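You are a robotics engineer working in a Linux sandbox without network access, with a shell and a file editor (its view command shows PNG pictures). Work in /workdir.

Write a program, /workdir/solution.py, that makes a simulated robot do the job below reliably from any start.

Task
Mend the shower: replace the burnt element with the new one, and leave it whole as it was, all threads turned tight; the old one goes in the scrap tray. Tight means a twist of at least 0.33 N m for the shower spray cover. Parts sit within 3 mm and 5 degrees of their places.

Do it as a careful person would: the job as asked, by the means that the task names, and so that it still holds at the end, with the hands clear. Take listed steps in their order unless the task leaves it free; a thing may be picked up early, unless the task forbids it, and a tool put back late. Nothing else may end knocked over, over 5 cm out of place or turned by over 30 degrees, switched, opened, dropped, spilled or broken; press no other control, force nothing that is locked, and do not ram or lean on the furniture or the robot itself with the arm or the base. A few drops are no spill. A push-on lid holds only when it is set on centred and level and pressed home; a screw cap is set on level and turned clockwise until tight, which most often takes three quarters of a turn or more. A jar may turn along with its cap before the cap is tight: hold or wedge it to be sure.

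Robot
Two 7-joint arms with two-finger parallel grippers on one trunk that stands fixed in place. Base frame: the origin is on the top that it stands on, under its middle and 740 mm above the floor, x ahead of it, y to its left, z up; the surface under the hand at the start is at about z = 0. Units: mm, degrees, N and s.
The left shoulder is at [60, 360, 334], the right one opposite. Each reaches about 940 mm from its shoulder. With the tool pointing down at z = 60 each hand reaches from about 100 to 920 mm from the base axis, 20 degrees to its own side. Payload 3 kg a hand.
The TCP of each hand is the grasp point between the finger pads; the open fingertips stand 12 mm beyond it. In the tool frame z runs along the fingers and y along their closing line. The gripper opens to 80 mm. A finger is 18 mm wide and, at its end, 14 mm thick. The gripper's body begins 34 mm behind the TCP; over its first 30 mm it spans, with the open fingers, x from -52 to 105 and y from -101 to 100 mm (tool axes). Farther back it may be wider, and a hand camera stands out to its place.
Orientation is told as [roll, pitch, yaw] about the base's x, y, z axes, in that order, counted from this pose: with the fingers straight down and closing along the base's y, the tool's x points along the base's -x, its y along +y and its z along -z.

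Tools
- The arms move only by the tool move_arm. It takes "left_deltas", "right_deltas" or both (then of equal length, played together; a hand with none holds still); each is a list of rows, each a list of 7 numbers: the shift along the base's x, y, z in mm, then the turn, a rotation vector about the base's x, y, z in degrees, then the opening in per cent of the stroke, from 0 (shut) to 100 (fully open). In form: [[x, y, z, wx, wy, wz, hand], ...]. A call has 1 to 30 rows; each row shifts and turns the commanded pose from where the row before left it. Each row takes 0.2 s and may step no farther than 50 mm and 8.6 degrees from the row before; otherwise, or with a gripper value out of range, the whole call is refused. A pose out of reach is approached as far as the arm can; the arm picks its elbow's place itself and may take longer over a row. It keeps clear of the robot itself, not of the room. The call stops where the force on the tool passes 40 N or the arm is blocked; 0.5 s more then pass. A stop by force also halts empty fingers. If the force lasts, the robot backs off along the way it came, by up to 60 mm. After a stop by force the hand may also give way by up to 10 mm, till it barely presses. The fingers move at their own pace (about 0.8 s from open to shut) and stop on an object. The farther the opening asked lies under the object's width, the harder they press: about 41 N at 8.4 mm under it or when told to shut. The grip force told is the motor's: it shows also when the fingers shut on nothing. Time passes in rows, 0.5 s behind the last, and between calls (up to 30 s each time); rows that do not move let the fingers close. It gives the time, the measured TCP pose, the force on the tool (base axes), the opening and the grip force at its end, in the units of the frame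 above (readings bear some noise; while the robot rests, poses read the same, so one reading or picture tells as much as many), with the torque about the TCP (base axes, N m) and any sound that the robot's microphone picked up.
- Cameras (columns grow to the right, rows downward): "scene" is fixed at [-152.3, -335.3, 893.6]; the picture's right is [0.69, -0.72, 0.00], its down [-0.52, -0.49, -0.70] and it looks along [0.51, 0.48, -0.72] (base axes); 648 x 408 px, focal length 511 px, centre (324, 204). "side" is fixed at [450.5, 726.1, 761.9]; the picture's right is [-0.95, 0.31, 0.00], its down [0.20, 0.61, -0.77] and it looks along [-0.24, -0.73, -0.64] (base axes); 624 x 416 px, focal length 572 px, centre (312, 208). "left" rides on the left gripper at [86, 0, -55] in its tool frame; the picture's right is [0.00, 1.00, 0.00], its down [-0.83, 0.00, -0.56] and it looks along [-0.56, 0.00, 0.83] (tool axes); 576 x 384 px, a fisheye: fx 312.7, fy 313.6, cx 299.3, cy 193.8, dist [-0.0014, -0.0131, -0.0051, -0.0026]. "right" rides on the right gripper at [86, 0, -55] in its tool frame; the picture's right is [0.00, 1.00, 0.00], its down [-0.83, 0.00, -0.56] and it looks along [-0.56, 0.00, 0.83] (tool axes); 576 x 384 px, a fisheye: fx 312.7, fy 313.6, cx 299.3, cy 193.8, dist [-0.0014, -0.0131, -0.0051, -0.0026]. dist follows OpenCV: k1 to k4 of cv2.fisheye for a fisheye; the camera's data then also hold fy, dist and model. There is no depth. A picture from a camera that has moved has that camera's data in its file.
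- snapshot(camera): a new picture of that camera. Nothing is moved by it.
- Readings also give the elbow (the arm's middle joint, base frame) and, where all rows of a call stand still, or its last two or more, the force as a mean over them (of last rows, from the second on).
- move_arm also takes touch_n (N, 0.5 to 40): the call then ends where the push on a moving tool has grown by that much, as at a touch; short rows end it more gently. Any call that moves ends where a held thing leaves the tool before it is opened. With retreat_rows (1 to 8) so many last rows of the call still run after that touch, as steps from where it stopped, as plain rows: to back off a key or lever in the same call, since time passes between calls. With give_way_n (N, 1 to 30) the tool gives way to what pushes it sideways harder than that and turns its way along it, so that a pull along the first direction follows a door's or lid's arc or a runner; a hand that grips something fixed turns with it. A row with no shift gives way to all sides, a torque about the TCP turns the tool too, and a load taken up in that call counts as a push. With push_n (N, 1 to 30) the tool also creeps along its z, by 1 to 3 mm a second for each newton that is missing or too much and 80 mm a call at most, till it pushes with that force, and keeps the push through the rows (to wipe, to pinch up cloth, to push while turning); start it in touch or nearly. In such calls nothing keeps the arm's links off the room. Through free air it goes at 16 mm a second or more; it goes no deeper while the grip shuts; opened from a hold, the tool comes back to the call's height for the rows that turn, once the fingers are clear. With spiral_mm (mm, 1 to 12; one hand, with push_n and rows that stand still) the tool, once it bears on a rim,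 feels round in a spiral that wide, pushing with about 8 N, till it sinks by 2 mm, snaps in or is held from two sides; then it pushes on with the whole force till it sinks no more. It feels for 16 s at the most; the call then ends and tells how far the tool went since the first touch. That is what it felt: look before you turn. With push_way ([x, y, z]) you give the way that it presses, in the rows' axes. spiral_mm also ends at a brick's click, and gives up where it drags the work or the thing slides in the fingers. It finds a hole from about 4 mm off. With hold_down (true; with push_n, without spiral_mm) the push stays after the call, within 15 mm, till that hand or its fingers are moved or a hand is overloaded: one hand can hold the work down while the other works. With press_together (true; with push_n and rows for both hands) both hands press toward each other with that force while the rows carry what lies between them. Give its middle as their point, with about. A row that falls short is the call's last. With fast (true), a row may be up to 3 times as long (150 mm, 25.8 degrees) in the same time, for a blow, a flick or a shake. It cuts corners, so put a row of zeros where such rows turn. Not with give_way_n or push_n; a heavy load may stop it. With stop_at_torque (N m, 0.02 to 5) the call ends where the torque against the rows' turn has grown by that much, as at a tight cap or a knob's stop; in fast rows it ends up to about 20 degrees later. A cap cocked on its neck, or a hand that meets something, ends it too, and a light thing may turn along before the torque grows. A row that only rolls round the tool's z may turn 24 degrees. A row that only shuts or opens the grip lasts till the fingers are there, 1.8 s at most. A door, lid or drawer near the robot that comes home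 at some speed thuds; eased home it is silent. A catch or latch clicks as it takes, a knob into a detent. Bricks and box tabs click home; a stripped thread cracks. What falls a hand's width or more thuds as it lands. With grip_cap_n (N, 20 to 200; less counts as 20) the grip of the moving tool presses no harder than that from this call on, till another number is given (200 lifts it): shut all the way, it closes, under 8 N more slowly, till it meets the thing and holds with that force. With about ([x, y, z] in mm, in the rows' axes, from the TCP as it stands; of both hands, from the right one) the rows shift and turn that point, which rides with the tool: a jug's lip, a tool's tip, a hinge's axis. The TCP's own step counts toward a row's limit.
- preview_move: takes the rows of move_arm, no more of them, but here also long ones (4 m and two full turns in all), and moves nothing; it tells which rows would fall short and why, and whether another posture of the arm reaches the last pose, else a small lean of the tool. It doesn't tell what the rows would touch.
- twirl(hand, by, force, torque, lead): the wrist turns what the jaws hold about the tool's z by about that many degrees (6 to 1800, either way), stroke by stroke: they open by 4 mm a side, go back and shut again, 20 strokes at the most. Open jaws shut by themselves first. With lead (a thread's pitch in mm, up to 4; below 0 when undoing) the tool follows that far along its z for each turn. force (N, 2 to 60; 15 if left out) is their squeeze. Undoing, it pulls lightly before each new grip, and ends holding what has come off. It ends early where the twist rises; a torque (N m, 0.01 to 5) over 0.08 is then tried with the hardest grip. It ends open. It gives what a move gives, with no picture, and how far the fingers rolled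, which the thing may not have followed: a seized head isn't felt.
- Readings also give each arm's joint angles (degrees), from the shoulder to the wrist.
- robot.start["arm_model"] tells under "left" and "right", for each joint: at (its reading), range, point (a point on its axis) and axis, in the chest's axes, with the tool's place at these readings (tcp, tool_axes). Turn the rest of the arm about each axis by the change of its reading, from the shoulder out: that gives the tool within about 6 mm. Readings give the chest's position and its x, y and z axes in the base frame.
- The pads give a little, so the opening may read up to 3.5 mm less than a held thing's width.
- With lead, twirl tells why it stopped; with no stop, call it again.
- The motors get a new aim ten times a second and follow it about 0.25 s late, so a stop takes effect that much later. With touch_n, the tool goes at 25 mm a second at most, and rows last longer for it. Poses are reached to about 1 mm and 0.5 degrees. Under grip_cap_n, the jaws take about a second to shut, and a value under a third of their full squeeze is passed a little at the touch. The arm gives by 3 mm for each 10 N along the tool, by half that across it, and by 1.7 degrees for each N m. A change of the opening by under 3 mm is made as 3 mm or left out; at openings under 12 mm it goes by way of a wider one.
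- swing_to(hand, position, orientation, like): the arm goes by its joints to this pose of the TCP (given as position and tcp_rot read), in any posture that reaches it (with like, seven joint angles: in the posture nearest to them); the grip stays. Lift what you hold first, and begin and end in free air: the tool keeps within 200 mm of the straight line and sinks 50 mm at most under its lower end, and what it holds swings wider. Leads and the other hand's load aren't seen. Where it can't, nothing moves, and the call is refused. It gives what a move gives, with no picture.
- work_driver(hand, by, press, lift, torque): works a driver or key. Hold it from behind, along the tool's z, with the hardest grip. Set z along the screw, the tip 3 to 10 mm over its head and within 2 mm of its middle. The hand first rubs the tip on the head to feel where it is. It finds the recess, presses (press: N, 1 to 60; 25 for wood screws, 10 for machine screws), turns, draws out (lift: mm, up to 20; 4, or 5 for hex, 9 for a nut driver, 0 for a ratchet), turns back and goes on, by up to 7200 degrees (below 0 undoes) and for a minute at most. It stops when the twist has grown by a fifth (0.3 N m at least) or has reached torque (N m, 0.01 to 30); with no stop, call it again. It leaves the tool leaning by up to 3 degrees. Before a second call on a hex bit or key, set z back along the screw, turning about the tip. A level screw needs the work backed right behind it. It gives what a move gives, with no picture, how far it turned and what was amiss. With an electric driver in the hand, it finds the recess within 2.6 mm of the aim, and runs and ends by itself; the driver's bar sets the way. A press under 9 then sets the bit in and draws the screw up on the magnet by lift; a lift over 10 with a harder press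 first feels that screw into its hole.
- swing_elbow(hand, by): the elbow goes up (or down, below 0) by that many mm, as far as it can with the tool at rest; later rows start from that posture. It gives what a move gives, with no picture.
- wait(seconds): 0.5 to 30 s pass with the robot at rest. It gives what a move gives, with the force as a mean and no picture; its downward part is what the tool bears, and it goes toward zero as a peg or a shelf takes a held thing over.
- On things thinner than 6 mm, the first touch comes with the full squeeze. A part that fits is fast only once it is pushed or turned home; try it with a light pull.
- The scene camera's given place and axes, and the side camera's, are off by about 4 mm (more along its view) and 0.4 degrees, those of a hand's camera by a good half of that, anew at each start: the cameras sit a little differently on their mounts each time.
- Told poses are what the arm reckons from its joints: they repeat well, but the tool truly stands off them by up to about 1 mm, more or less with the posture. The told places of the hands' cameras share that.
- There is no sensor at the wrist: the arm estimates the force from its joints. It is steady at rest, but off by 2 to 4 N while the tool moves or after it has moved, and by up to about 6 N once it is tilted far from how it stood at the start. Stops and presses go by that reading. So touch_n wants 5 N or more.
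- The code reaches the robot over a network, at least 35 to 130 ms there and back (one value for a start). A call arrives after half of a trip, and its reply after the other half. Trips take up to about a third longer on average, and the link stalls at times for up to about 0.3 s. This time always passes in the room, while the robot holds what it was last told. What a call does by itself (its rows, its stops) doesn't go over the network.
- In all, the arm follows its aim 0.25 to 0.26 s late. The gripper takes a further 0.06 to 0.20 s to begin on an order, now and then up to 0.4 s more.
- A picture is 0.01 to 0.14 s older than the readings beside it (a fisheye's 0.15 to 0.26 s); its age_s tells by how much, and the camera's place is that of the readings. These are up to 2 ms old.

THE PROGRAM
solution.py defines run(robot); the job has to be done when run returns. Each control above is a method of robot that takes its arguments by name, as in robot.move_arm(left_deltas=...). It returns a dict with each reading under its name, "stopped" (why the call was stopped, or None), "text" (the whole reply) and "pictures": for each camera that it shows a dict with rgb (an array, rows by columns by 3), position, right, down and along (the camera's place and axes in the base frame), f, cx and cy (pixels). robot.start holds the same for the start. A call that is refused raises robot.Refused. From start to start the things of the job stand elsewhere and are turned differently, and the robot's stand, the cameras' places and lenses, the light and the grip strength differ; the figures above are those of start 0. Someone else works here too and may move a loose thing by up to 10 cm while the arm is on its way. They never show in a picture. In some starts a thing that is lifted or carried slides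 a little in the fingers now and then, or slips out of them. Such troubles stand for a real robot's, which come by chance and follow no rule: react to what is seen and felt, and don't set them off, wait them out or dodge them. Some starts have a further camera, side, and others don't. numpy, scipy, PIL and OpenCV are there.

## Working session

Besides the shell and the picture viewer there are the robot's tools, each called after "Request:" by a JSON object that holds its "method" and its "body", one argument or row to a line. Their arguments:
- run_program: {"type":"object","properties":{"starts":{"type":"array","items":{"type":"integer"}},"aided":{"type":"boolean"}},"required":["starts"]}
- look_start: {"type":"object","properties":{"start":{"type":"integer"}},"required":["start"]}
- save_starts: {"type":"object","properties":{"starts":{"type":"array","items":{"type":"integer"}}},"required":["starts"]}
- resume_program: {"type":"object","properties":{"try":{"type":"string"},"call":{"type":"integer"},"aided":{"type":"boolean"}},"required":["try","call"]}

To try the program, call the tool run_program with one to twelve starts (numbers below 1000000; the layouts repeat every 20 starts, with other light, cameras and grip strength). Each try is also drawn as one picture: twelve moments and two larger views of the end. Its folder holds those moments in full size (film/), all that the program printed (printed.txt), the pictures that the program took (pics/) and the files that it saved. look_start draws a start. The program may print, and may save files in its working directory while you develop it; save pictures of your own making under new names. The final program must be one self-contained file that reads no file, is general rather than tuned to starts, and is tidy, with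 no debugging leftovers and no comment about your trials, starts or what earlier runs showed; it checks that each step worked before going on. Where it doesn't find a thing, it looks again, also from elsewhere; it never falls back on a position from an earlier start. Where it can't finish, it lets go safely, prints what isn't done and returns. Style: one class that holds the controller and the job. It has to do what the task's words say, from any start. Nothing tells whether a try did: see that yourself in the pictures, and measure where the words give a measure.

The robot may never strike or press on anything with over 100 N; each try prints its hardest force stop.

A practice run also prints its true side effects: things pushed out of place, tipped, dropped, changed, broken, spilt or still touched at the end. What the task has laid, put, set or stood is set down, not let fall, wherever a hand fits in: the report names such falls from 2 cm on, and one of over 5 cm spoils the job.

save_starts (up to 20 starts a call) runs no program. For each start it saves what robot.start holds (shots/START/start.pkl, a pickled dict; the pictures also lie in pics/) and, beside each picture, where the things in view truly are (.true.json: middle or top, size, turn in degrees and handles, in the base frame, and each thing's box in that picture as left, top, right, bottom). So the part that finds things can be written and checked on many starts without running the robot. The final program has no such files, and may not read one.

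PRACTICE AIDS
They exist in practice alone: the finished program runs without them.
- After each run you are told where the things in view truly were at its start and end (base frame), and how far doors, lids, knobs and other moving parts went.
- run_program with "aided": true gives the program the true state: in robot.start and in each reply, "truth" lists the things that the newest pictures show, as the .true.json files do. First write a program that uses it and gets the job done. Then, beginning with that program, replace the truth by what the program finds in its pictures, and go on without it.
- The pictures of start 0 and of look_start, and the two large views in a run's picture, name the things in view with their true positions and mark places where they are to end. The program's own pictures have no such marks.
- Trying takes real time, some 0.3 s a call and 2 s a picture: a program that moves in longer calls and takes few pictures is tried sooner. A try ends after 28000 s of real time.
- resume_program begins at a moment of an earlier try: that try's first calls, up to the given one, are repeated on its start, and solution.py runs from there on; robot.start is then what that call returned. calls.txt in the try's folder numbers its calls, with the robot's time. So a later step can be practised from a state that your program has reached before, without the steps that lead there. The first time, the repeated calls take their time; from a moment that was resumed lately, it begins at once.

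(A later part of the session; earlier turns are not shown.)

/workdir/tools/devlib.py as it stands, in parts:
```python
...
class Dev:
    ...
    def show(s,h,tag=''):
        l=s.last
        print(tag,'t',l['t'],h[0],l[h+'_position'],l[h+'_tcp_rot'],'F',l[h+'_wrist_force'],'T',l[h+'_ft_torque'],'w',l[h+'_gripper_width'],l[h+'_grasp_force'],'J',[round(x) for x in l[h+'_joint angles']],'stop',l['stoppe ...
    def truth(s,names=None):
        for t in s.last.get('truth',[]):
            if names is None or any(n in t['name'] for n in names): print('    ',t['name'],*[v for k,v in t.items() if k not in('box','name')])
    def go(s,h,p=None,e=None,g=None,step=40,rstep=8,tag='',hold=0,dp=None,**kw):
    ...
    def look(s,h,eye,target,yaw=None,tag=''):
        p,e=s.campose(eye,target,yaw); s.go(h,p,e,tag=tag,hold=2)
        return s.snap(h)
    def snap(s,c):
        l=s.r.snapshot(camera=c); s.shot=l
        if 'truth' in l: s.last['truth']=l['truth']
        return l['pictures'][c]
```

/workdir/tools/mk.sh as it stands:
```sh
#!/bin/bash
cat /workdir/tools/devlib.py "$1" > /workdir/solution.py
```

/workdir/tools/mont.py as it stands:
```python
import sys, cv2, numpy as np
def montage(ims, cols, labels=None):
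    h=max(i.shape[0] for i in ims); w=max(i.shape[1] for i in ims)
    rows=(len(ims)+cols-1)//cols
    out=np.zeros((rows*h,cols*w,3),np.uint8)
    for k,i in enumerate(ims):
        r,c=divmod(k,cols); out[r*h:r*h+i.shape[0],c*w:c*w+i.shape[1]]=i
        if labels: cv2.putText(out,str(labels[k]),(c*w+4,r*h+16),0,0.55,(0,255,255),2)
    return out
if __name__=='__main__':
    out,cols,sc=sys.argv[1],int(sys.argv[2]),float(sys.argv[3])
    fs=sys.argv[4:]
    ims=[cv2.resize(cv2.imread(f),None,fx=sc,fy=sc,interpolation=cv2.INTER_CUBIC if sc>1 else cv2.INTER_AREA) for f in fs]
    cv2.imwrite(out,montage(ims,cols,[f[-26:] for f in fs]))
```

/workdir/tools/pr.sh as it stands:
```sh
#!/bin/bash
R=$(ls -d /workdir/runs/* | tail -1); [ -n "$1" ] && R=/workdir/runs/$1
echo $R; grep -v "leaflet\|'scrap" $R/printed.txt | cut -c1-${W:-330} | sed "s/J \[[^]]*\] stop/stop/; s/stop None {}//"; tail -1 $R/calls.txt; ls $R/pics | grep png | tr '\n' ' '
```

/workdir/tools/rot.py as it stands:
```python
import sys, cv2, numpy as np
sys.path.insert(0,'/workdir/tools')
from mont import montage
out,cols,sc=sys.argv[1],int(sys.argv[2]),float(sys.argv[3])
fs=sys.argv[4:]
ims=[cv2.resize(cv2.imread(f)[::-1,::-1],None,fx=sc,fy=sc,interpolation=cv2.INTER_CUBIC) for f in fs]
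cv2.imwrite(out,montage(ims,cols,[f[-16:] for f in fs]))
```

View /workdir/v/a.png

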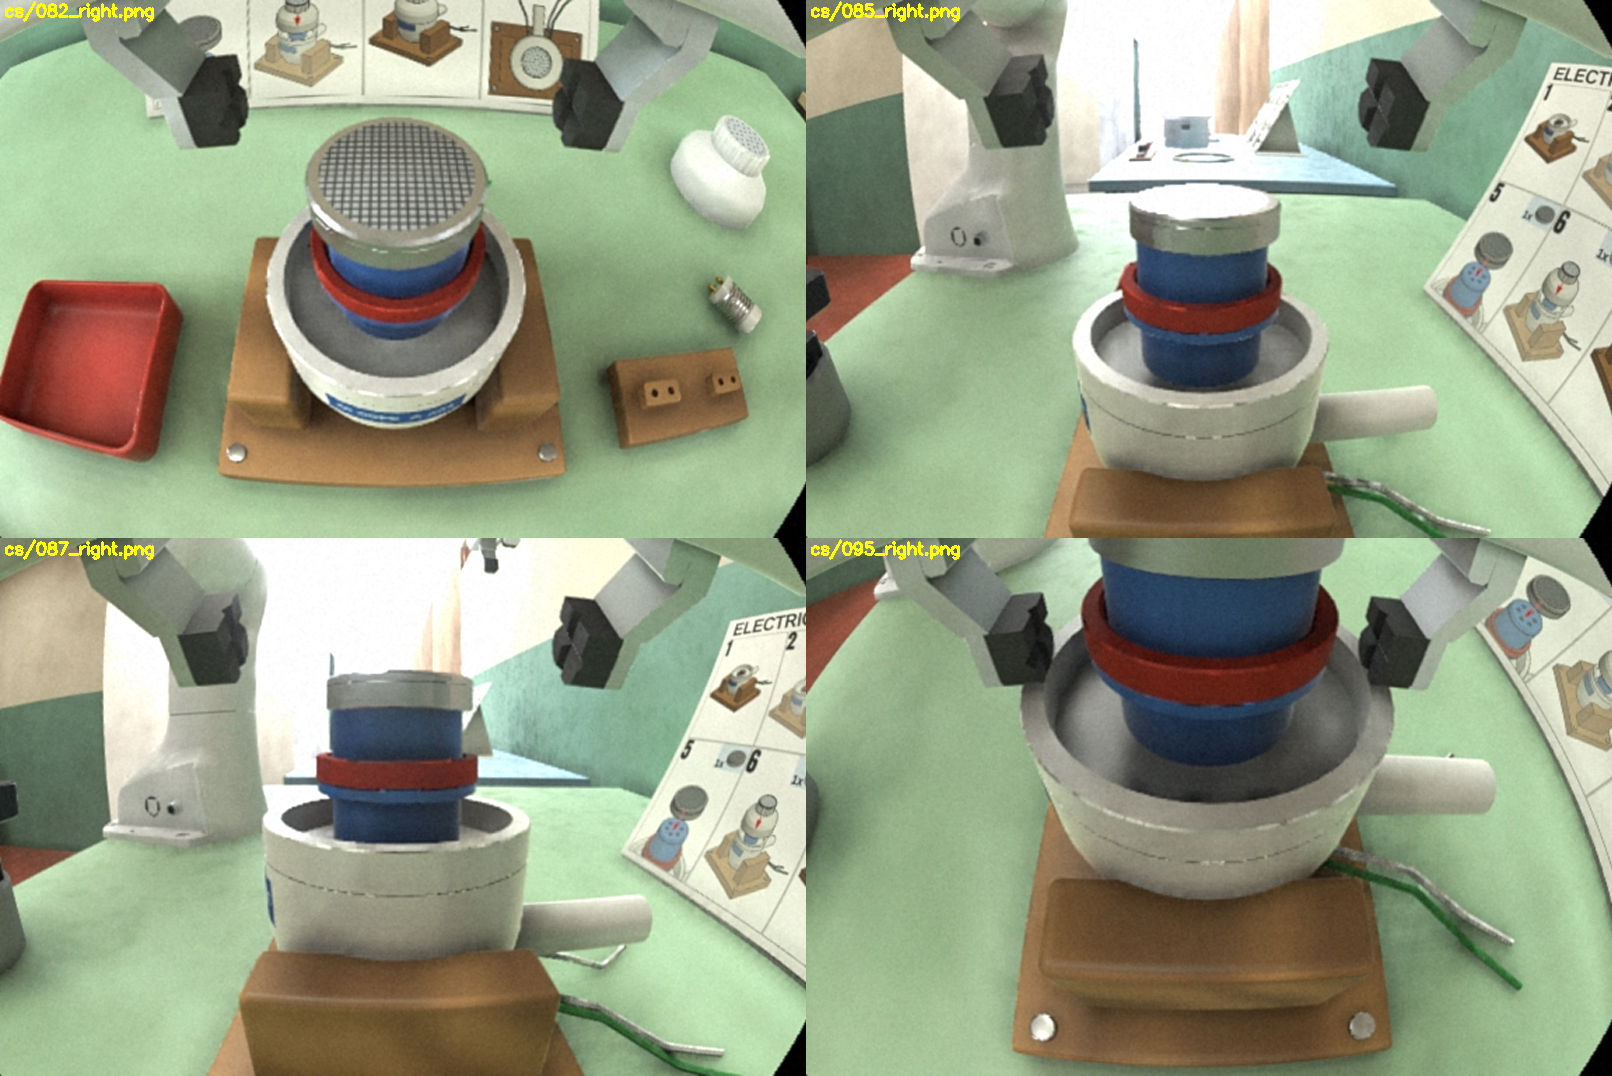

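```bash
cd /workdir; cat > exp/e7.py <<'EOF'
def run(robot):
    d=Dev(robot); h='right'
    N=['seal','strainer','chamber','burnt']
    d.go(h,[275,0,111.5],[0,0,90],hold=2)
    d.go(h,g=0,hold=3); d.snap(h); d.truth(N)
    for i in range(8):
        d.go(h,dp=[0,0,2],hold=2)
    d.snap(h); d.snap('scene'); d.truth(N)
    d.go(h,[275,0,180],step=10,hold=2); d.snap(h); d.snap('scene'); d.truth(N)
    d.go(h,[400,-140,180],step=25)
    d.go(h,[400,-140,40],step=25)
    d.go(h,[400,-140,15],step=2,touch_n=6); d.snap(h); d.truth(N)
    d.go(h,g=100,hold=2)
    d.go(h,[400,-140,200])
    d.go(h,[275,0,200],[0,0,0],hold=2); d.snap(h); d.truth(N)
    d.go(h,[275,0,150],hold=2); d.snap(h)
    d.look(h,[275,-130,150],[275,0,100],90)
    d.go(h,[275,0,170],[0,0,90],hold=2); d.snap(h)
EOF
tools/mk.sh exp/e7.py
```

```text
(no output)
```

Request:
{"method": "resume_program", "body": {
  "try": "007_start1",
  "call": 73,
  "aided": true
}}

```text
start 1: the program ran to its end; ended at 149 s after 30 calls; force stops 1, the hardest at 40 N; side effects: none; picture: runs/008_start1/film.png
truly, at the start (base frame, mm): new element middle [304.0, -244.0, 12.0], turned -52.0 degrees; shower spray cover middle [275.0, 0.0, 121.0], turned -90.0 degrees; scrap top [260.0, 185.0, 4.0], turned -90.0 degrees; electric shower leaflet middle [604.0, 23.0, 133.0], turned -91.0 degrees; scrap tray middle [260.0, 185.0, 15.0], turned -90.0 degrees
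truly, at the end (base frame, mm): red shower seal middle [401.0, -141.0, 4.0], turned -88.0 degrees; shower strainer middle [386.0, -137.0, 13.0], turned -106.0 degrees; blue heating chamber middle [275.0, 0.0, 114.0], turned -61.0 degrees; shower spray cover middle [432.0, -302.0, 34.0], turned 34.0 degrees; scrap top [260.0, 185.0, 4.0], turned -90.0 degrees; scrap tray middle [260.0, 185.0, 15.0], turned -90.0 degrees; electric shower leaflet middle [604.0, 23.0, 133.0], turned -91.0 degrees
so far': '1, the hardest at 40 N'}
     red shower seal [275.0, 1.0, 173.0] [55.0, 55.0, 8.0] -90.0 1 [169.0, 178.0]
     shower strainer [267.0, 3.0, 184.0] [50.0, 50.0, 11.0] -104.0 23 [169.0, 200.0]
     blue heating chamber [275.0, 0.0, 114.0] [54.0, 54.0, 55.0] -61.0 0 [86.0, 141.0]
 t 128.6 r [400.3, -140.6, 180.2] [-0.1, 0.0, 90.3] F [-2.5, 0.7, 0.4] T [-0.21, -0.18, -0.08] w 54.1 40.3 J [17, -9, 17, 155, 5, 34, -61] stop None {'stops so far': '1, the hardest at 40 N'}
 t 130.4 r [400.0, -140.2, 40.5] [-0.2, -0.1, 90.4] F [-1.2, -0.3, 0.4] T [0.05, -0.13, -0.1] w 54.1 40.4 J [20, 17, 9, 153, -16, 10, -46] stop None {'stops so far': '1, the hardest at 40 N'}
 t 133.7 r [400.5, -140.0, 16.4] [-0.1, 0.0, 90.4] F [-0.6, 0.1, 0.9] T [0.07, -0.15, -0.03] w 54.1 40.3 J [23, 22, 6, 152, -19, 7, -43] stop None {'stops so far': '1, the hardest at 40 N'}
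     red shower seal [401.0, -139.0, 9.0] [55.0, 55.0, 8.0] -90.0 1 [5.0, 14.0]
     shower strainer [393.0, -137.0, 20.0] [50.0, 50.0, 11.0] -104.0 23 [5.0, 36.0]
     blue heating chamber [275.0, 0.0, 114.0] [54.0, 54.0, 55.0] -61.0 0 [86.0, 141.0]
 t 135.5 r [400.5, -140.1, 16.4] [-0.1, 0.0, 90.4] F [-0.6, 0.1, 1.1] T [0.06, -0.13, -0.05] w 80.1 0.0 J [23, 22, 6, 152, -19, 7, -43] stop None {'stops so far': '1, the hardest at 40 N'}
 t 137.1 r [399.6, -140.4, 200.5] [-0.2, 0.0, 90.3] F [-0.2, -0.5, -1.1] T [0.14, 0.1, 0.07] w 80.1 0.0 J [14, -13, 20, 154, 7, 38, -62] stop None {'stops so far': '1, the hardest at 40 N'}
 t 140.5 r [275.2, 0.4, 201.0] [-0.3, 0.1, 0.2] F [0.6, 0.0, 0.3] T [0.0, 0.11, -0.02] w 80.1 0.0 J [12, -14, 48, 151, 16, 40, 47] stop None {'stops so far': '1, the hardest at 40 N'}
     red shower seal [401.0, -141.0, 4.0] [55.0, 55.0, 8.0] -88.0 0 [0.0, 8.0]
     shower strainer [386.0, -137.0, 13.0] [50.0, 50.0, 11.0] -106.0 18 [0.0, 26.0]
     blue heating chamber [275.0, 0.0, 114.0] [54.0, 54.0, 55.0] -61.0 0 [86.0, 141.0]
 t 142.1 r [275.1, 0.5, 150.6] [-0.3, 0.1, 0.2] F [-1.3, -1.3, 1.4] T [0.17, -0.28, 0.0] w 80.1 0.0 J [8, -3, 52, 152, 4, 30, 56] stop None {'stops so far': '1, the hardest at 40 N'}
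 t 146.4 r [275.9, -28.3, 155.0] [-0.5, -34.6, 90.3] F [1.2, -1.1, 0.7] T [0.04, 0.17, 0.15] w 80.1 0.1 J [132, -22, -95, 170, -28, -14, -29] stop None {'stops so far': '1, the hardest at 40 N'}
 t 148.6 r [275.3, -0.2, 170.6] [-0.3, 0.2, 90.0] F [-0.8, -0.5, -0.7] T [0.05, -0.05, -0.06] w 80.1 0.1 J [126, -13, -69, 152, -22, 35, -15] stop None {'stops so far': '1, the hardest at 40 N'}
```

```bash
cd /workdir; tools/pr.sh; P=$(ls -d runs/* | tail -1)/pics;  python3 tools/rot.py v/a.png 2 1.4 $(ls $P/0*_right.png | tail -8 | sed -n '3p;6,8p')
```

```text
/workdir/runs/008_start1
 t 111.2 r [275.0, -0.1, 111.8] [-0.3, 0.0, 90.2] F [-0.4, 0.6, 0.4] T [-0.12, -0.05, 0.07] w 80.1 0.0 stop None {'stops so far': '1, the hardest at 40 N'}
 t 113.0 r [274.6, -0.1, 111.9] [-0.3, 0.0, 90.3] F [-3.4, 1.3, 0.8] T [-0.08, 0.03, 0.09] w 54.1 40.6 stop None {'stops so far': '1, the hardest at 40 N'}
     red shower seal [275.0, 0.0, 113.0] [55.0, 55.0, 8.0] -90.0 0 [109.0, 117.0]
     shower strainer [276.0, 1.0, 138.0] [50.0, 50.0, 11.0] -90.0 0 [132.0, 143.0]
     blue heating chamber [275.0, 0.0, 113.0] [54.0, 54.0, 55.0] -90.0 0 [85.0, 140.0]
 t 114.4 r [274.4, -0.2, 113.3] [-0.3, 0.0, 90.3] F [-2.6, -0.1, 0.2] T [0.04, 0.1, 0.01] w 54.1 40.1 stop None {'stops so far': '1, the hardest at 40 N'}
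 t 115.6 r [274.5, -0.3, 115.0] [-0.3, 0.0, 90.4] F [-3.4, 0.1, -0.8] T [-0.12, -0.09, 0.09] w 54.1 40.1 stop None {'stops so far': '1, the hardest at 40 N'}
 t 116.9 r [274.6, -0.4, 117.6] [-0.3, 0.0, 90.3] F [-3.3, 0.3, -0.6] T [-0.02, -0.12, -0.05] w 54.1 39.7 stop None {'stops so far': '1, the hardest at 40 N'}
 t 118.1 r [274.6, -0.4, 119.2] [-0.3, 0.0, 90.3] F [-3.6, 0.5, -1.0] T [0.02, -0.23, -0.01] w 54.1 40.2 stop None {'stops so far': '1, the hardest at 40 N'}
 t 119.4 r [274.7, 0.0, 121.1] [-0.3, 0.1, 90.4] F [-3.3, -1.1, -0.9] T [0.2, -0.03, -0.16] w 54.1 39.7 stop None {'stops so far': '1, the hardest at 40 N'}
 t 120.6 r [275.1, -0.1, 123.7] [-0.3, 0.0, 90.2] F [0.0, -0.7, -0.3] T [0.16, -0.05, -0.13] w 54.1 39.8 stop None {'stops so far': '1, the hardest at 40 N'}
 t 121.8 r [275.2, 0.1, 125.6] [-0.3, 0.0, 90.2] F [0.6, -0.7, 0.2] T [0.06, -0.17, -0.03] w 54.1 39.4 stop None {'stops so far': '1, the hardest at 40 N'}
 t 123.1 r [274.9, 0.1, 127.4] [-0.3, 0.0, 90.2] F [0.2, -0.6, -0.3] T [-0.01, -0.09, -0.19] w 54.1 39.0 stop None {'stops so far': '1, the hardest at 40 N'}
     red shower seal [276.0, 0.0, 129.0] [55.0, 55.0, 8.0] -90.0 0 [125.0, 133.0]
     shower strainer [276.0, 1.0, 138.0] [50.0, 50.0, 11.0] -90.0 0 [133.0, 144.0]
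     blue heating chamber [275.0, 0.0, 113.0] [54.0, 54.0, 55.0] -90.0 0 [85.0, 140.0]
 t 126.1 r [274.9, -0.1, 180.4] [-0.2, 0.0, 90.4] F [-1.2, 0.0, -0.5] T [0.16, -0.04, -0.04] w 53.3 40.5 stop None {'heard': 'pop', 'stops so far': '1, the hardest at 40 N'}
     red shower seal [275.0, 1.0, 173.0] [55.0, 55.0, 8.0] -90.0 1 [169.0, 178.0]
     shower strainer [267.0, 3.0, 184.0] [50.0, 50.0, 11.0] -104.0 23 [169.0, 200.0]
     blue heating chamber [275.0, 0.0, 114.0] [54.0, 54.0, 55.0] -61.0 0 [86.0, 141.0]
 t 128.6 r [400.3, -140.6, 180.2] [-0.1, 0.0, 90.3] F [-2.5, 0.7, 0.4] T [-0.21, -0.18, -0.08] w 54.1 40.3 stop None {'stops so far': '1, the hardest at 40 N'}
 t 130.4 r [400.0, -140.2, 40.5] [-0.2, -0.1, 90.4] F [-1.2, -0.3, 0.4] T [0.05, -0.13, -0.1] w 54.1 40.4 stop None {'stops so far': '1, the hardest at 40 N'}
 t 133.7 r [400.5, -140.0, 16.4] [-0.1, 0.0, 90.4] F [-0.6, 0.1, 0.9] T [0.07, -0.15, -0.03] w 54.1 40.3 stop None {'stops so far': '1, the hardest at 40 N'}
     red shower seal [401.0, -139.0, 9.0] [55.0, 55.0, 8.0] -90.0 1 [5.0, 14.0]
     shower strainer [393.0, -137.0, 20.0] [50.0, 50.0, 11.0] -104.0 23 [5.0, 36.0]
     blue heating chamber [275.0, 0.0, 114.0] [54.0, 54.0, 55.0] -61.0 0 [86.0, 141.0]
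 t 135.5 r [400.5, -140.1, 16.4] [-0.1, 0.0, 90.4] F [-0.6, 0.1, 1.1] T [0.06, -0.13, -0.05] w 80.1 0.0 stop None {'stops so far': '1, the hardest at 40 N'}
 t 137.1 r [399.6, -140.4, 200.5] [-0.2, 0.0, 90.3] F [-0.2, -0.5, -1.1] T [0.14, 0.1, 0.07] w 80.1 0.0 stop None {'stops so far': '1, the hardest at 40 N'}
 t 140.5 r [275.2, 0.4, 201.0] [-0.3, 0.1, 0.2] F [0.6, 0.0, 0.3] T [0.0, 0.11, -0.02] w 80.1 0.0 stop None {'stops so far': '1, the hardest at 40 N'}
     red shower seal [401.0, -141.0, 4.0] [55.0, 55.0, 8.0] -88.0 0 [0.0, 8.0]
     shower strainer [386.0, -137.0, 13.0] [50.0, 50.0, 11.0] -106.0 18 [0.0, 26.0]
     blue heating chamber [275.0, 0.0, 114.0] [54.0, 54.0, 55.0] -61.0 0 [86.0, 141.0]
 t 142.1 r [275.1, 0.5, 150.6] [-0.3, 0.1, 0.2] F [-1.3, -1.3, 1.4] T [0.17, -0.28, 0.0] w 80.1 0.0 stop None {'stops so far': '1, the hardest at 40 N'}
 t 146.4 r [275.9, -28.3, 155.0] [-0.5, -34.6, 90.3] F [1.2, -1.1, 0.7] T [0.04, 0.17, 0.15] w 80.1 0.1 stop None {'stops so far': '1, the hardest at 40 N'}
 t 148.6 r [275.3, -0.2, 170.6] [-0.3, 0.2, 90.0] F [-0.8, -0.5, -0.7] T [0.05, -0.05, -0.06] w 80.1 0.1 stop None {'stops so far': '1, the hardest at 40 N'}
103 148.7 s snapshot
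094_right.png 097_right.png 108_right.png 109_scene.png 111_right.png 112_scene.png 117_right.png 121_right.png 124_right.png 126_right.png 128_right.png Traceback (most recent call last):
  File "/workdir/tools/rot.py", line 7, in <module>
    cv2.imwrite(out,montage(ims,cols,[f[-16:] for f in fs]))
                    ~~~~~~~^^^^^^^^^^^^^^^^^^^^^^^^^^^^^^^^
  File "/workdir/tools/mont.py", line 3, in montage
    h=max(i.shape[0] for i in ims); w=max(i.shape[1] for i in ims)
ValueError: max() iterable argument is empty
```

View /workdir/v/a.png

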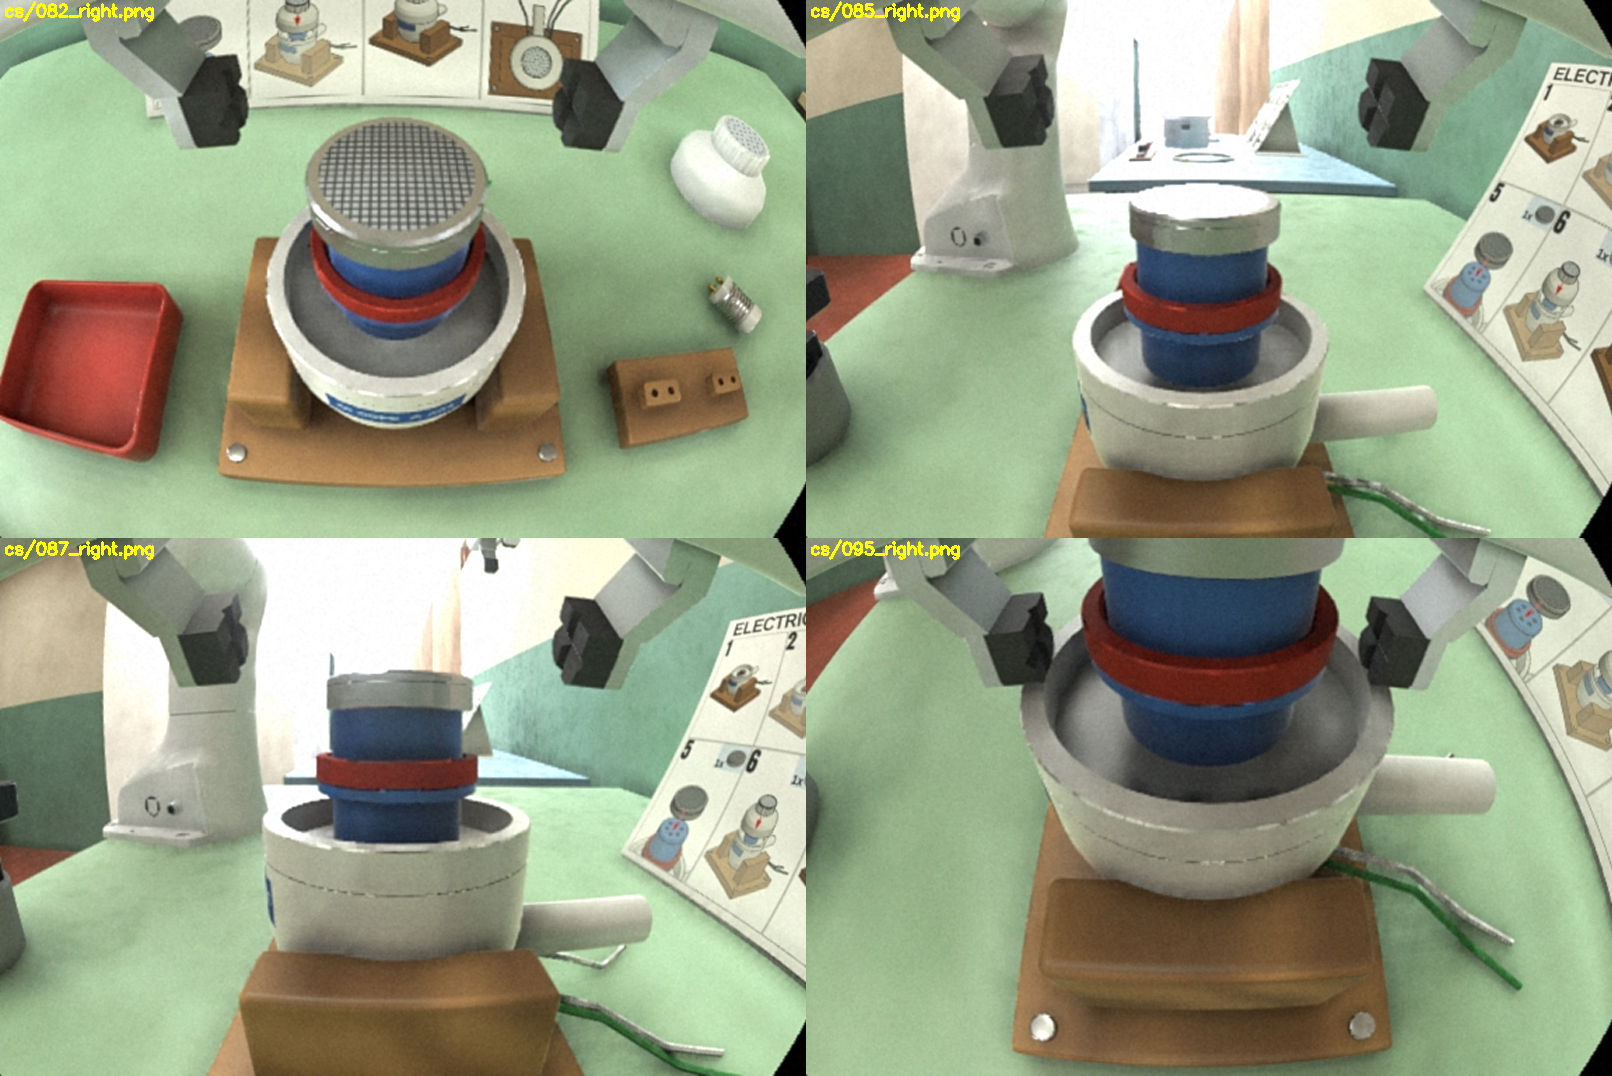

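```bash
cd /workdir; cat > exp/e8.py <<'EOF'
def run(robot):
    d=Dev(robot); h='right'
    N=['seal','strainer','chamber','burnt']
    d.go(h,[275,0,144.5],[0,0,0],hold=2)
    d.go(h,g=0,hold=3); d.snap(h); d.truth(N)
    d.go(h,dp=[0,0,30],step=5,hold=2); d.snap(h); d.truth(N)
    d.go(h,[400,100,180],step=25)
    d.go(h,[400,100,22],step=25)
    d.go(h,[400,100,8],step=2,touch_n=5); d.snap(h); d.truth(N)
    d.go(h,g=100,hold=2)
    d.go(h,[400,100,200])
    d.go(h,[275,0,180],hold=2); d.snap(h); d.truth(N)
    d.go(h,[275,0,132],hold=2)
    d.go(h,g=0,hold=3); d.snap(h); d.truth(N)
    for i in range(8):
        d.go(h,dp=[0,0,1.5],hold=2)
    d.snap(h); d.truth(N)
    d.go(h,[275,0,200],step=10,hold=2); d.snap(h); d.truth(N)
    d.go(h,[400,-140,200],step=25)
    d.go(h,[400,-140,60],step=25)
    d.go(h,[400,-140,40],step=2,touch_n=5); d.snap(h); d.truth(N)
    d.go(h,g=100,hold=2)
    d.go(h,[400,-140,200])
    d.go(h,[275,0,200],[0,0,0],hold=2); d.snap(h); d.truth(N)
    d.go(h,[275,0,150],hold=2); d.snap(h)
    d.go(h,[275,0,150],[0,0,90],hold=2); d.snap(h)
EOF
tools/mk.sh exp/e8.py; cat > tools/lastpics.sh <<'EOF'
#!/bin/bash
# lastpics.sh cam n sedexpr cols scale
P=$(ls -d /workdir/runs/* | tail -1)/pics
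python3 /workdir/tools/rot.py /workdir/v/a.png ${4:-2} ${5:-1.4} $(ls $P/*_$1.png | tail -$2 | sed -n "${3:-p}")
EOF
chmod +x tools/lastpics.sh; sed -i "s/ and k not in('t','text'/ and k not in('stops so far','t','text'/" tools/devlib.py; tools/mk.sh exp/e8.py; sed -n 60,70p runs/007_start1/calls.txt
```

```text
60 94.9 s move_arm
61 97.8 s move_arm
62 97.9 s snapshot
63 99.3 s move_arm
64 99.5 s snapshot
65 103.1 s move_arm
66 103.3 s snapshot
67 104.7 s move_arm
68 104.9 s snapshot
69 107.1 s move_arm
70 108.4 s move_arm
```

Request:
{"method": "resume_program", "body": {
  "try": "007_start1",
  "call": 64,
  "aided": true
}}

```text
start 1: the program ran to its end; ended at 148 s after 39 calls; force stops 0; side effects: none; picture: runs/009_start1/film.png
truly, at the start (base frame, mm): new element middle [304.0, -244.0, 12.0], turned -52.0 degrees; shower spray cover middle [275.0, 0.0, 121.0], turned -90.0 degrees; scrap top [260.0, 185.0, 4.0], turned -90.0 degrees; electric shower leaflet middle [604.0, 23.0, 133.0], turned -91.0 degrees; scrap tray middle [260.0, 185.0, 15.0], turned -90.0 degrees
truly, at the end (base frame, mm): red shower seal middle [363.0, -126.0, 28.0], turned -89.0 degrees; shower strainer middle [401.0, 101.0, 6.0], turned -90.0 degrees; blue heating chamber middle [363.0, -126.0, 28.0], turned -89.0 degrees; shower spray cover middle [431.0, -301.0, 34.0], turned 32.0 degrees; burnt element middle [275.0, 0.0, 110.0], turned -90.0 degrees; scrap top [260.0, 185.0, 4.0], turned -90.0 degrees; scrap tray middle [260.0, 185.0, 15.0], turned -90.0 degrees; electric shower leaflet middle [604.0, 23.0, 133.0], turned -91.0 degrees
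] [50.0, 50.0, 11.0] -90.0 0 [0.0, 11.0]
     blue heating chamber [275.0, 0.0, 125.0] [54.0, 54.0, 55.0] -90.0 0 [97.0, 152.0]
 t 132.3 r [275.2, 0.2, 199.7] [-0.1, -0.1, 0.0] F [0.0, -1.6, -0.1] T [0.29, 0.07, -0.06] w 43.4 40.2 J [-6, -22, 68, 150, 31, 43, 37] stop None {}
     red shower seal [275.0, 0.0, 181.0] [55.0, 55.0, 8.0] -90.0 0 [177.0, 186.0]
     shower strainer [401.0, 101.0, 6.0] [50.0, 50.0, 11.0] -90.0 0 [0.0, 11.0]
     blue heating chamber [275.0, 0.0, 181.0] [54.0, 54.0, 55.0] -90.0 0 [153.0, 209.0]
     burnt element [275.0, 0.0, 110.0] [23.0, 23.0, 47.0] -90.0 0 [86.0, 133.0]
 t 134.7 r [399.5, -140.0, 199.5] [0.0, 0.0, 0.0] F [-0.9, 0.0, -1.4] T [0.09, 0.04, -0.07] w 43.4 40.0 J [-16, -18, 52, 153, 22, 40, 17] stop None {}
 t 136.6 r [400.0, -140.3, 59.4] [0.0, -0.1, 0.1] F [-0.6, -0.7, 0.1] T [0.24, -0.13, 0.03] w 43.4 39.9 J [-15, 19, 39, 152, -41, 18, 63] stop None {}
 t 138.9 r [399.7, -140.6, 46.6] [0.0, -0.1, 0.0] F [-0.8, -0.3, 1.3] T [-0.17, -0.04, -0.1] w 43.4 39.9 J [-11, 21, 35, 151, -46, 17, 66] stop stopped in row 8 (right hand): the force on the tool changed by as much as was asked; the commanded pose now l {}
     red shower seal [400.0, -141.0, 28.0] [55.0, 55.0, 8.0] -90.0 0 [24.0, 32.0]
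     shower strainer [401.0, 101.0, 6.0] [50.0, 50.0, 11.0] -90.0 0 [0.0, 11.0]
     blue heating chamber [400.0, -141.0, 28.0] [54.0, 54.0, 55.0] -90.0 0 [0.0, 55.0]
 t 140.7 r [399.7, -140.6, 46.5] [0.0, -0.1, 0.0] F [-0.6, -0.2, 0.9] T [-0.2, -0.02, -0.1] w 80.1 0.1 J [-11, 21, 35, 151, -46, 17, 66] stop None {}
 t 142.5 r [399.7, -139.0, 199.8] [0.0, -0.1, 0.1] F [0.9, 0.0, -0.8] T [0.14, 0.09, 0.05] w 80.1 0.0 J [-20, -19, 56, 153, 25, 41, 15] stop None {}
 t 144.5 r [275.0, 0.2, 200.7] [-0.1, -0.1, 0.0] F [-0.5, -1.6, 0.3] T [0.18, -0.15, -0.1] w 80.1 0.0 J [-8, -24, 70, 150, 33, 44, 35] stop None {'heard': 'thud'}
     red shower seal [363.0, -126.0, 28.0] [55.0, 55.0, 8.0] -89.0 0 [24.0, 32.0]
     shower strainer [401.0, 101.0, 6.0] [50.0, 50.0, 11.0] -90.0 0 [0.0, 11.0]
     blue heating chamber [363.0, -126.0, 28.0] [54.0, 54.0, 55.0] -89.0 0 [0.0, 55.0]
     burnt element [275.0, 0.0, 110.0] [23.0, 23.0, 47.0] -90.0 0 [86.0, 133.0]
 t 146.1 r [275.4, -0.0, 150.0] [-0.1, -0.1, 0.0] F [-1.6, 0.5, 0.7] T [-0.18, -0.15, 0.01] w 80.1 0.1 J [-23, -15, 87, 151, 29, 33, 38] stop None {}
 t 148.3 r [274.9, 0.2, 149.7] [0.1, 0.1, 89.9] F [1.2, 0.1, 1.0] T [0.02, 0.17, 0.02] w 80.1 0.1 J [-8, -4, 69, 152, 9, 30, -37] stop None {}
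```

```bash
cd /workdir; tools/pr.sh; tools/lastpics.sh right 8 '1p;4p;7,8p'
```

```text
/workdir/runs/009_start1
 t 100.7 r [274.7, -0.2, 144.9] [0.1, -0.1, 0.3] F [0.5, -0.2, 1.6] T [0.05, 0.23, 0.04] w 79.8 0.0 
 t 102.8 r [274.6, -0.2, 144.8] [0.1, -0.1, 0.0] F [0.5, -0.6, 1.5] T [0.08, 0.09, -0.23] w 48.6 39.7 
     red shower seal [275.0, 0.0, 113.0] [55.0, 55.0, 8.0] -90.0 0 [109.0, 117.0]
     shower strainer [276.0, 0.0, 138.0] [50.0, 50.0, 11.0] -90.0 0 [132.0, 143.0]
     blue heating chamber [275.0, 0.0, 113.0] [54.0, 54.0, 55.0] -90.0 0 [85.0, 140.0]
 t 105.1 r [274.6, 0.0, 174.6] [0.1, -0.1, 0.0] F [-0.8, -0.4, -0.8] T [0.0, -0.06, -0.15] w 48.6 40.2 
     red shower seal [275.0, 0.0, 113.0] [55.0, 55.0, 8.0] -90.0 0 [109.0, 117.0]
     shower strainer [276.0, 0.0, 168.0] [50.0, 50.0, 11.0] -90.0 0 [162.0, 173.0]
     blue heating chamber [275.0, 0.0, 113.0] [54.0, 54.0, 55.0] -90.0 0 [85.0, 140.0]
 t 107.3 r [400.4, 100.4, 180.6] [0.1, 0.0, 0.0] F [-0.9, -1.0, 0.7] T [0.11, -0.21, -0.05] w 48.6 39.9 
 t 109.3 r [400.3, 100.1, 21.9] [0.1, -0.1, -0.1] F [0.2, 0.0, 1.4] T [-0.01, 0.18, -0.01] w 48.6 39.5 
 t 110.9 r [400.2, 100.6, 17.4] [0.0, 0.0, 0.0] F [-0.3, 1.0, 1.3] T [-0.21, -0.1, 0.07] w 48.6 40.1 stop stopped in row 5 (right hand): the force on the tool changed by as much as was asked; the commanded pose now l {}
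     red shower seal [275.0, 0.0, 113.0] [55.0, 55.0, 8.0] -90.0 0 [109.0, 117.0]
     shower strainer [402.0, 101.0, 11.0] [50.0, 50.0, 11.0] -90.0 0 [5.0, 16.0]
     blue heating chamber [275.0, 0.0, 113.0] [54.0, 54.0, 55.0] -90.0 0 [85.0, 140.0]
 t 112.5 r [400.2, 100.6, 17.4] [0.0, 0.0, 0.0] F [-0.6, 0.6, 0.3] T [-0.08, -0.13, 0.05] w 79.8 0.1 
 t 114.1 r [399.6, 99.7, 200.2] [0.0, -0.1, 0.0] F [0.3, -0.2, -1.1] T [0.24, 0.02, 0.01] w 79.8 0.0 
 t 116.4 r [275.3, -0.0, 180.2] [0.0, -0.1, 0.0] F [0.3, 0.8, 0.1] T [0.02, 0.01, -0.15] w 79.8 0.1 
     red shower seal [275.0, 0.0, 113.0] [55.0, 55.0, 8.0] -90.0 0 [109.0, 117.0]
     shower strainer [401.0, 101.0, 6.0] [50.0, 50.0, 11.0] -90.0 0 [0.0, 11.0]
     blue heating chamber [275.0, 0.0, 113.0] [54.0, 54.0, 55.0] -90.0 0 [85.0, 140.0]
 t 118.1 r [274.8, -0.7, 131.5] [0.0, -0.1, 0.0] F [-1.7, -0.5, 0.3] T [0.18, -0.23, 0.04] w 79.8 0.0 
 t 119.9 r [274.7, -0.6, 131.5] [-0.1, -0.1, 0.0] F [-1.7, -0.3, 0.4] T [0.19, -0.21, 0.03] w 43.4 40.3 
     red shower seal [275.0, 0.0, 113.0] [55.0, 55.0, 8.0] -90.0 0 [109.0, 117.0]
     shower strainer [401.0, 101.0, 6.0] [50.0, 50.0, 11.0] -90.0 0 [0.0, 11.0]
     blue heating chamber [275.0, 0.0, 113.0] [54.0, 54.0, 55.0] -90.0 0 [85.0, 140.0]
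 t 121.3 r [274.8, -0.5, 133.3] [0.0, -0.1, 0.0] F [-0.6, -0.1, -0.3] T [0.25, -0.13, 0.08] w 43.4 39.4 stop None {'heard': 'pop'}
 t 122.5 r [274.8, -0.5, 134.8] [-0.1, -0.1, 0.0] F [-0.6, 0.0, -0.3] T [-0.02, 0.0, -0.02] w 43.4 39.4 
 t 123.8 r [274.7, -0.5, 136.7] [-0.1, -0.1, 0.0] F [-1.2, 0.0, -0.1] T [0.0, -0.08, -0.02] w 43.4 39.8 
 t 125.0 r [274.9, -0.4, 137.9] [-0.1, -0.1, 0.0] F [-0.8, -0.4, 0.0] T [0.13, -0.13, 0.02] w 43.4 39.7 
 t 126.3 r [274.8, -0.5, 139.6] [-0.1, -0.1, 0.0] F [0.4, -0.6, -0.6] T [0.22, -0.13, -0.08] w 43.4 39.8 
 t 127.5 r [274.8, -0.4, 141.2] [0.0, -0.1, 0.0] F [-0.1, 0.4, -0.6] T [-0.05, 0.1, -0.07] w 43.4 39.8 
 t 128.7 r [275.0, -0.6, 142.6] [0.0, -0.1, 0.0] F [-0.3, -0.1, -1.7] T [0.09, -0.07, 0.04] w 43.4 39.7 
 t 130.0 r [275.0, -0.5, 143.6] [0.0, -0.1, 0.0] F [-0.1, 0.3, -1.0] T [0.03, 0.2, 0.06] w 43.4 39.9 
     red shower seal [275.0, 0.0, 125.0] [55.0, 55.0, 8.0] -90.0 0 [121.0, 129.0]
     shower strainer [401.0, 101.0, 6.0] [50.0, 50.0, 11.0] -90.0 0 [0.0, 11.0]
     blue heating chamber [275.0, 0.0, 125.0] [54.0, 54.0, 55.0] -90.0 0 [97.0, 152.0]
 t 132.3 r [275.2, 0.2, 199.7] [-0.1, -0.1, 0.0] F [0.0, -1.6, -0.1] T [0.29, 0.07, -0.06] w 43.4 40.2 
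     red shower seal [275.0, 0.0, 181.0] [55.0, 55.0, 8.0] -90.0 0 [177.0, 186.0]
     shower strainer [401.0, 101.0, 6.0] [50.0, 50.0, 11.0] -90.0 0 [0.0, 11.0]
     blue heating chamber [275.0, 0.0, 181.0] [54.0, 54.0, 55.0] -90.0 0 [153.0, 209.0]
     burnt element [275.0, 0.0, 110.0] [23.0, 23.0, 47.0] -90.0 0 [86.0, 133.0]
 t 134.7 r [399.5, -140.0, 199.5] [0.0, 0.0, 0.0] F [-0.9, 0.0, -1.4] T [0.09, 0.04, -0.07] w 43.4 40.0 
 t 136.6 r [400.0, -140.3, 59.4] [0.0, -0.1, 0.1] F [-0.6, -0.7, 0.1] T [0.24, -0.13, 0.03] w 43.4 39.9 
 t 138.9 r [399.7, -140.6, 46.6] [0.0, -0.1, 0.0] F [-0.8, -0.3, 1.3] T [-0.17, -0.04, -0.1] w 43.4 39.9 stop stopped in row 8 (right hand): the force on the tool changed by as much as was asked; the commanded pose now l {}
     red shower seal [400.0, -141.0, 28.0] [55.0, 55.0, 8.0] -90.0 0 [24.0, 32.0]
     shower strainer [401.0, 101.0, 6.0] [50.0, 50.0, 11.0] -90.0 0 [0.0, 11.0]
     blue heating chamber [400.0, -141.0, 28.0] [54.0, 54.0, 55.0] -90.0 0 [0.0, 55.0]
 t 140.7 r [399.7, -140.6, 46.5] [0.0, -0.1, 0.0] F [-0.6, -0.2, 0.9] T [-0.2, -0.02, -0.1] w 80.1 0.1 
 t 142.5 r [399.7, -139.0, 199.8] [0.0, -0.1, 0.1] F [0.9, 0.0, -0.8] T [0.14, 0.09, 0.05] w 80.1 0.0 
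 t 144.5 r [275.0, 0.2, 200.7] [-0.1, -0.1, 0.0] F [-0.5, -1.6, 0.3] T [0.18, -0.15, -0.1] w 80.1 0.0 stop None {'heard': 'thud'}
     red shower seal [363.0, -126.0, 28.0] [55.0, 55.0, 8.0] -89.0 0 [24.0, 32.0]
     shower strainer [401.0, 101.0, 6.0] [50.0, 50.0, 11.0] -90.0 0 [0.0, 11.0]
     blue heating chamber [363.0, -126.0, 28.0] [54.0, 54.0, 55.0] -89.0 0 [0.0, 55.0]
     burnt element [275.0, 0.0, 110.0] [23.0, 23.0, 47.0] -90.0 0 [86.0, 133.0]
 t 146.1 r [275.4, -0.0, 150.0] [-0.1, -0.1, 0.0] F [-1.6, 0.5, 0.7] T [-0.18, -0.15, 0.01] w 80.1 0.1 
 t 148.3 r [274.9, 0.2, 149.7] [0.1, 0.1, 89.9] F [1.2, 0.1, 1.0] T [0.02, 0.17, 0.02] w 80.1 0.1 
103 148.4 s snapshot
083_right.png 086_right.png 089_right.png 094_right.png 098_right.png 102_right.png 112_right.png 115_right.png 119_right.png 124_right.png 126_right.png 129_right.png 
```

View /workdir/v/a.png

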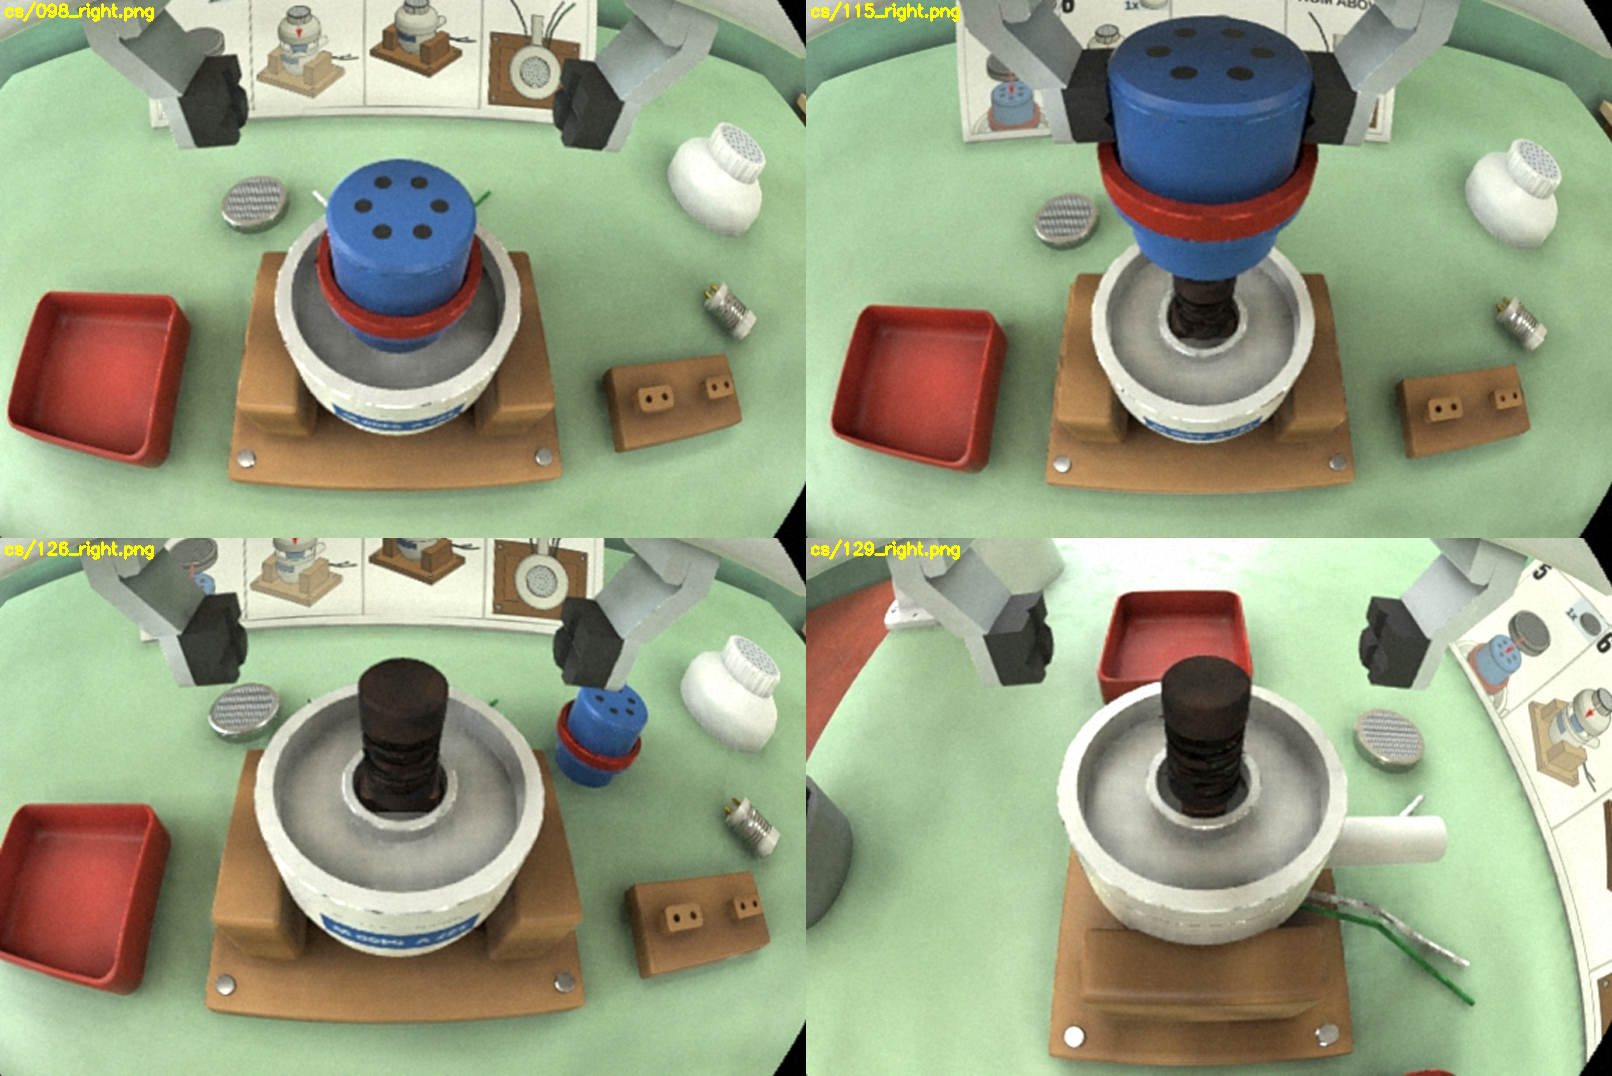

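```bash
cd /workdir; cat > exp/e9.py <<'EOF'
def run(robot):
    d=Dev(robot); h='right'
    N=['burnt']
    d.go(h,[275,0,150],[0,0,0],g=60,hold=2)
    d.go(h,[275,0,129],[0,0,0],hold=2)
    d.go(h,g=0,hold=3); d.snap(h); d.truth(N)
    for i in range(8):
        d.go(h,dp=[0,0,1.5],hold=2)
    d.snap(h); d.truth(N)
    d.go(h,[275,0,190],step=10,hold=2); d.snap(h); d.truth(N)
    d.go(h,[310,0,160],hold=2); d.snap(h)
    d.go(h,[340,0,145],hold=2); d.snap(h)
    d.go(h,[335,0,150],[0,20,0],hold=2); d.snap(h)
    d.go(h,[275,0,190],[0,0,0],hold=2)
    d.go(h,[275,0,160],hold=2); d.snap(h)
    d.go(h,[275,0,145],hold=2); d.snap(h); d.truth(N)
EOF
tools/mk.sh exp/e9.py
```

```text
(no output)
```

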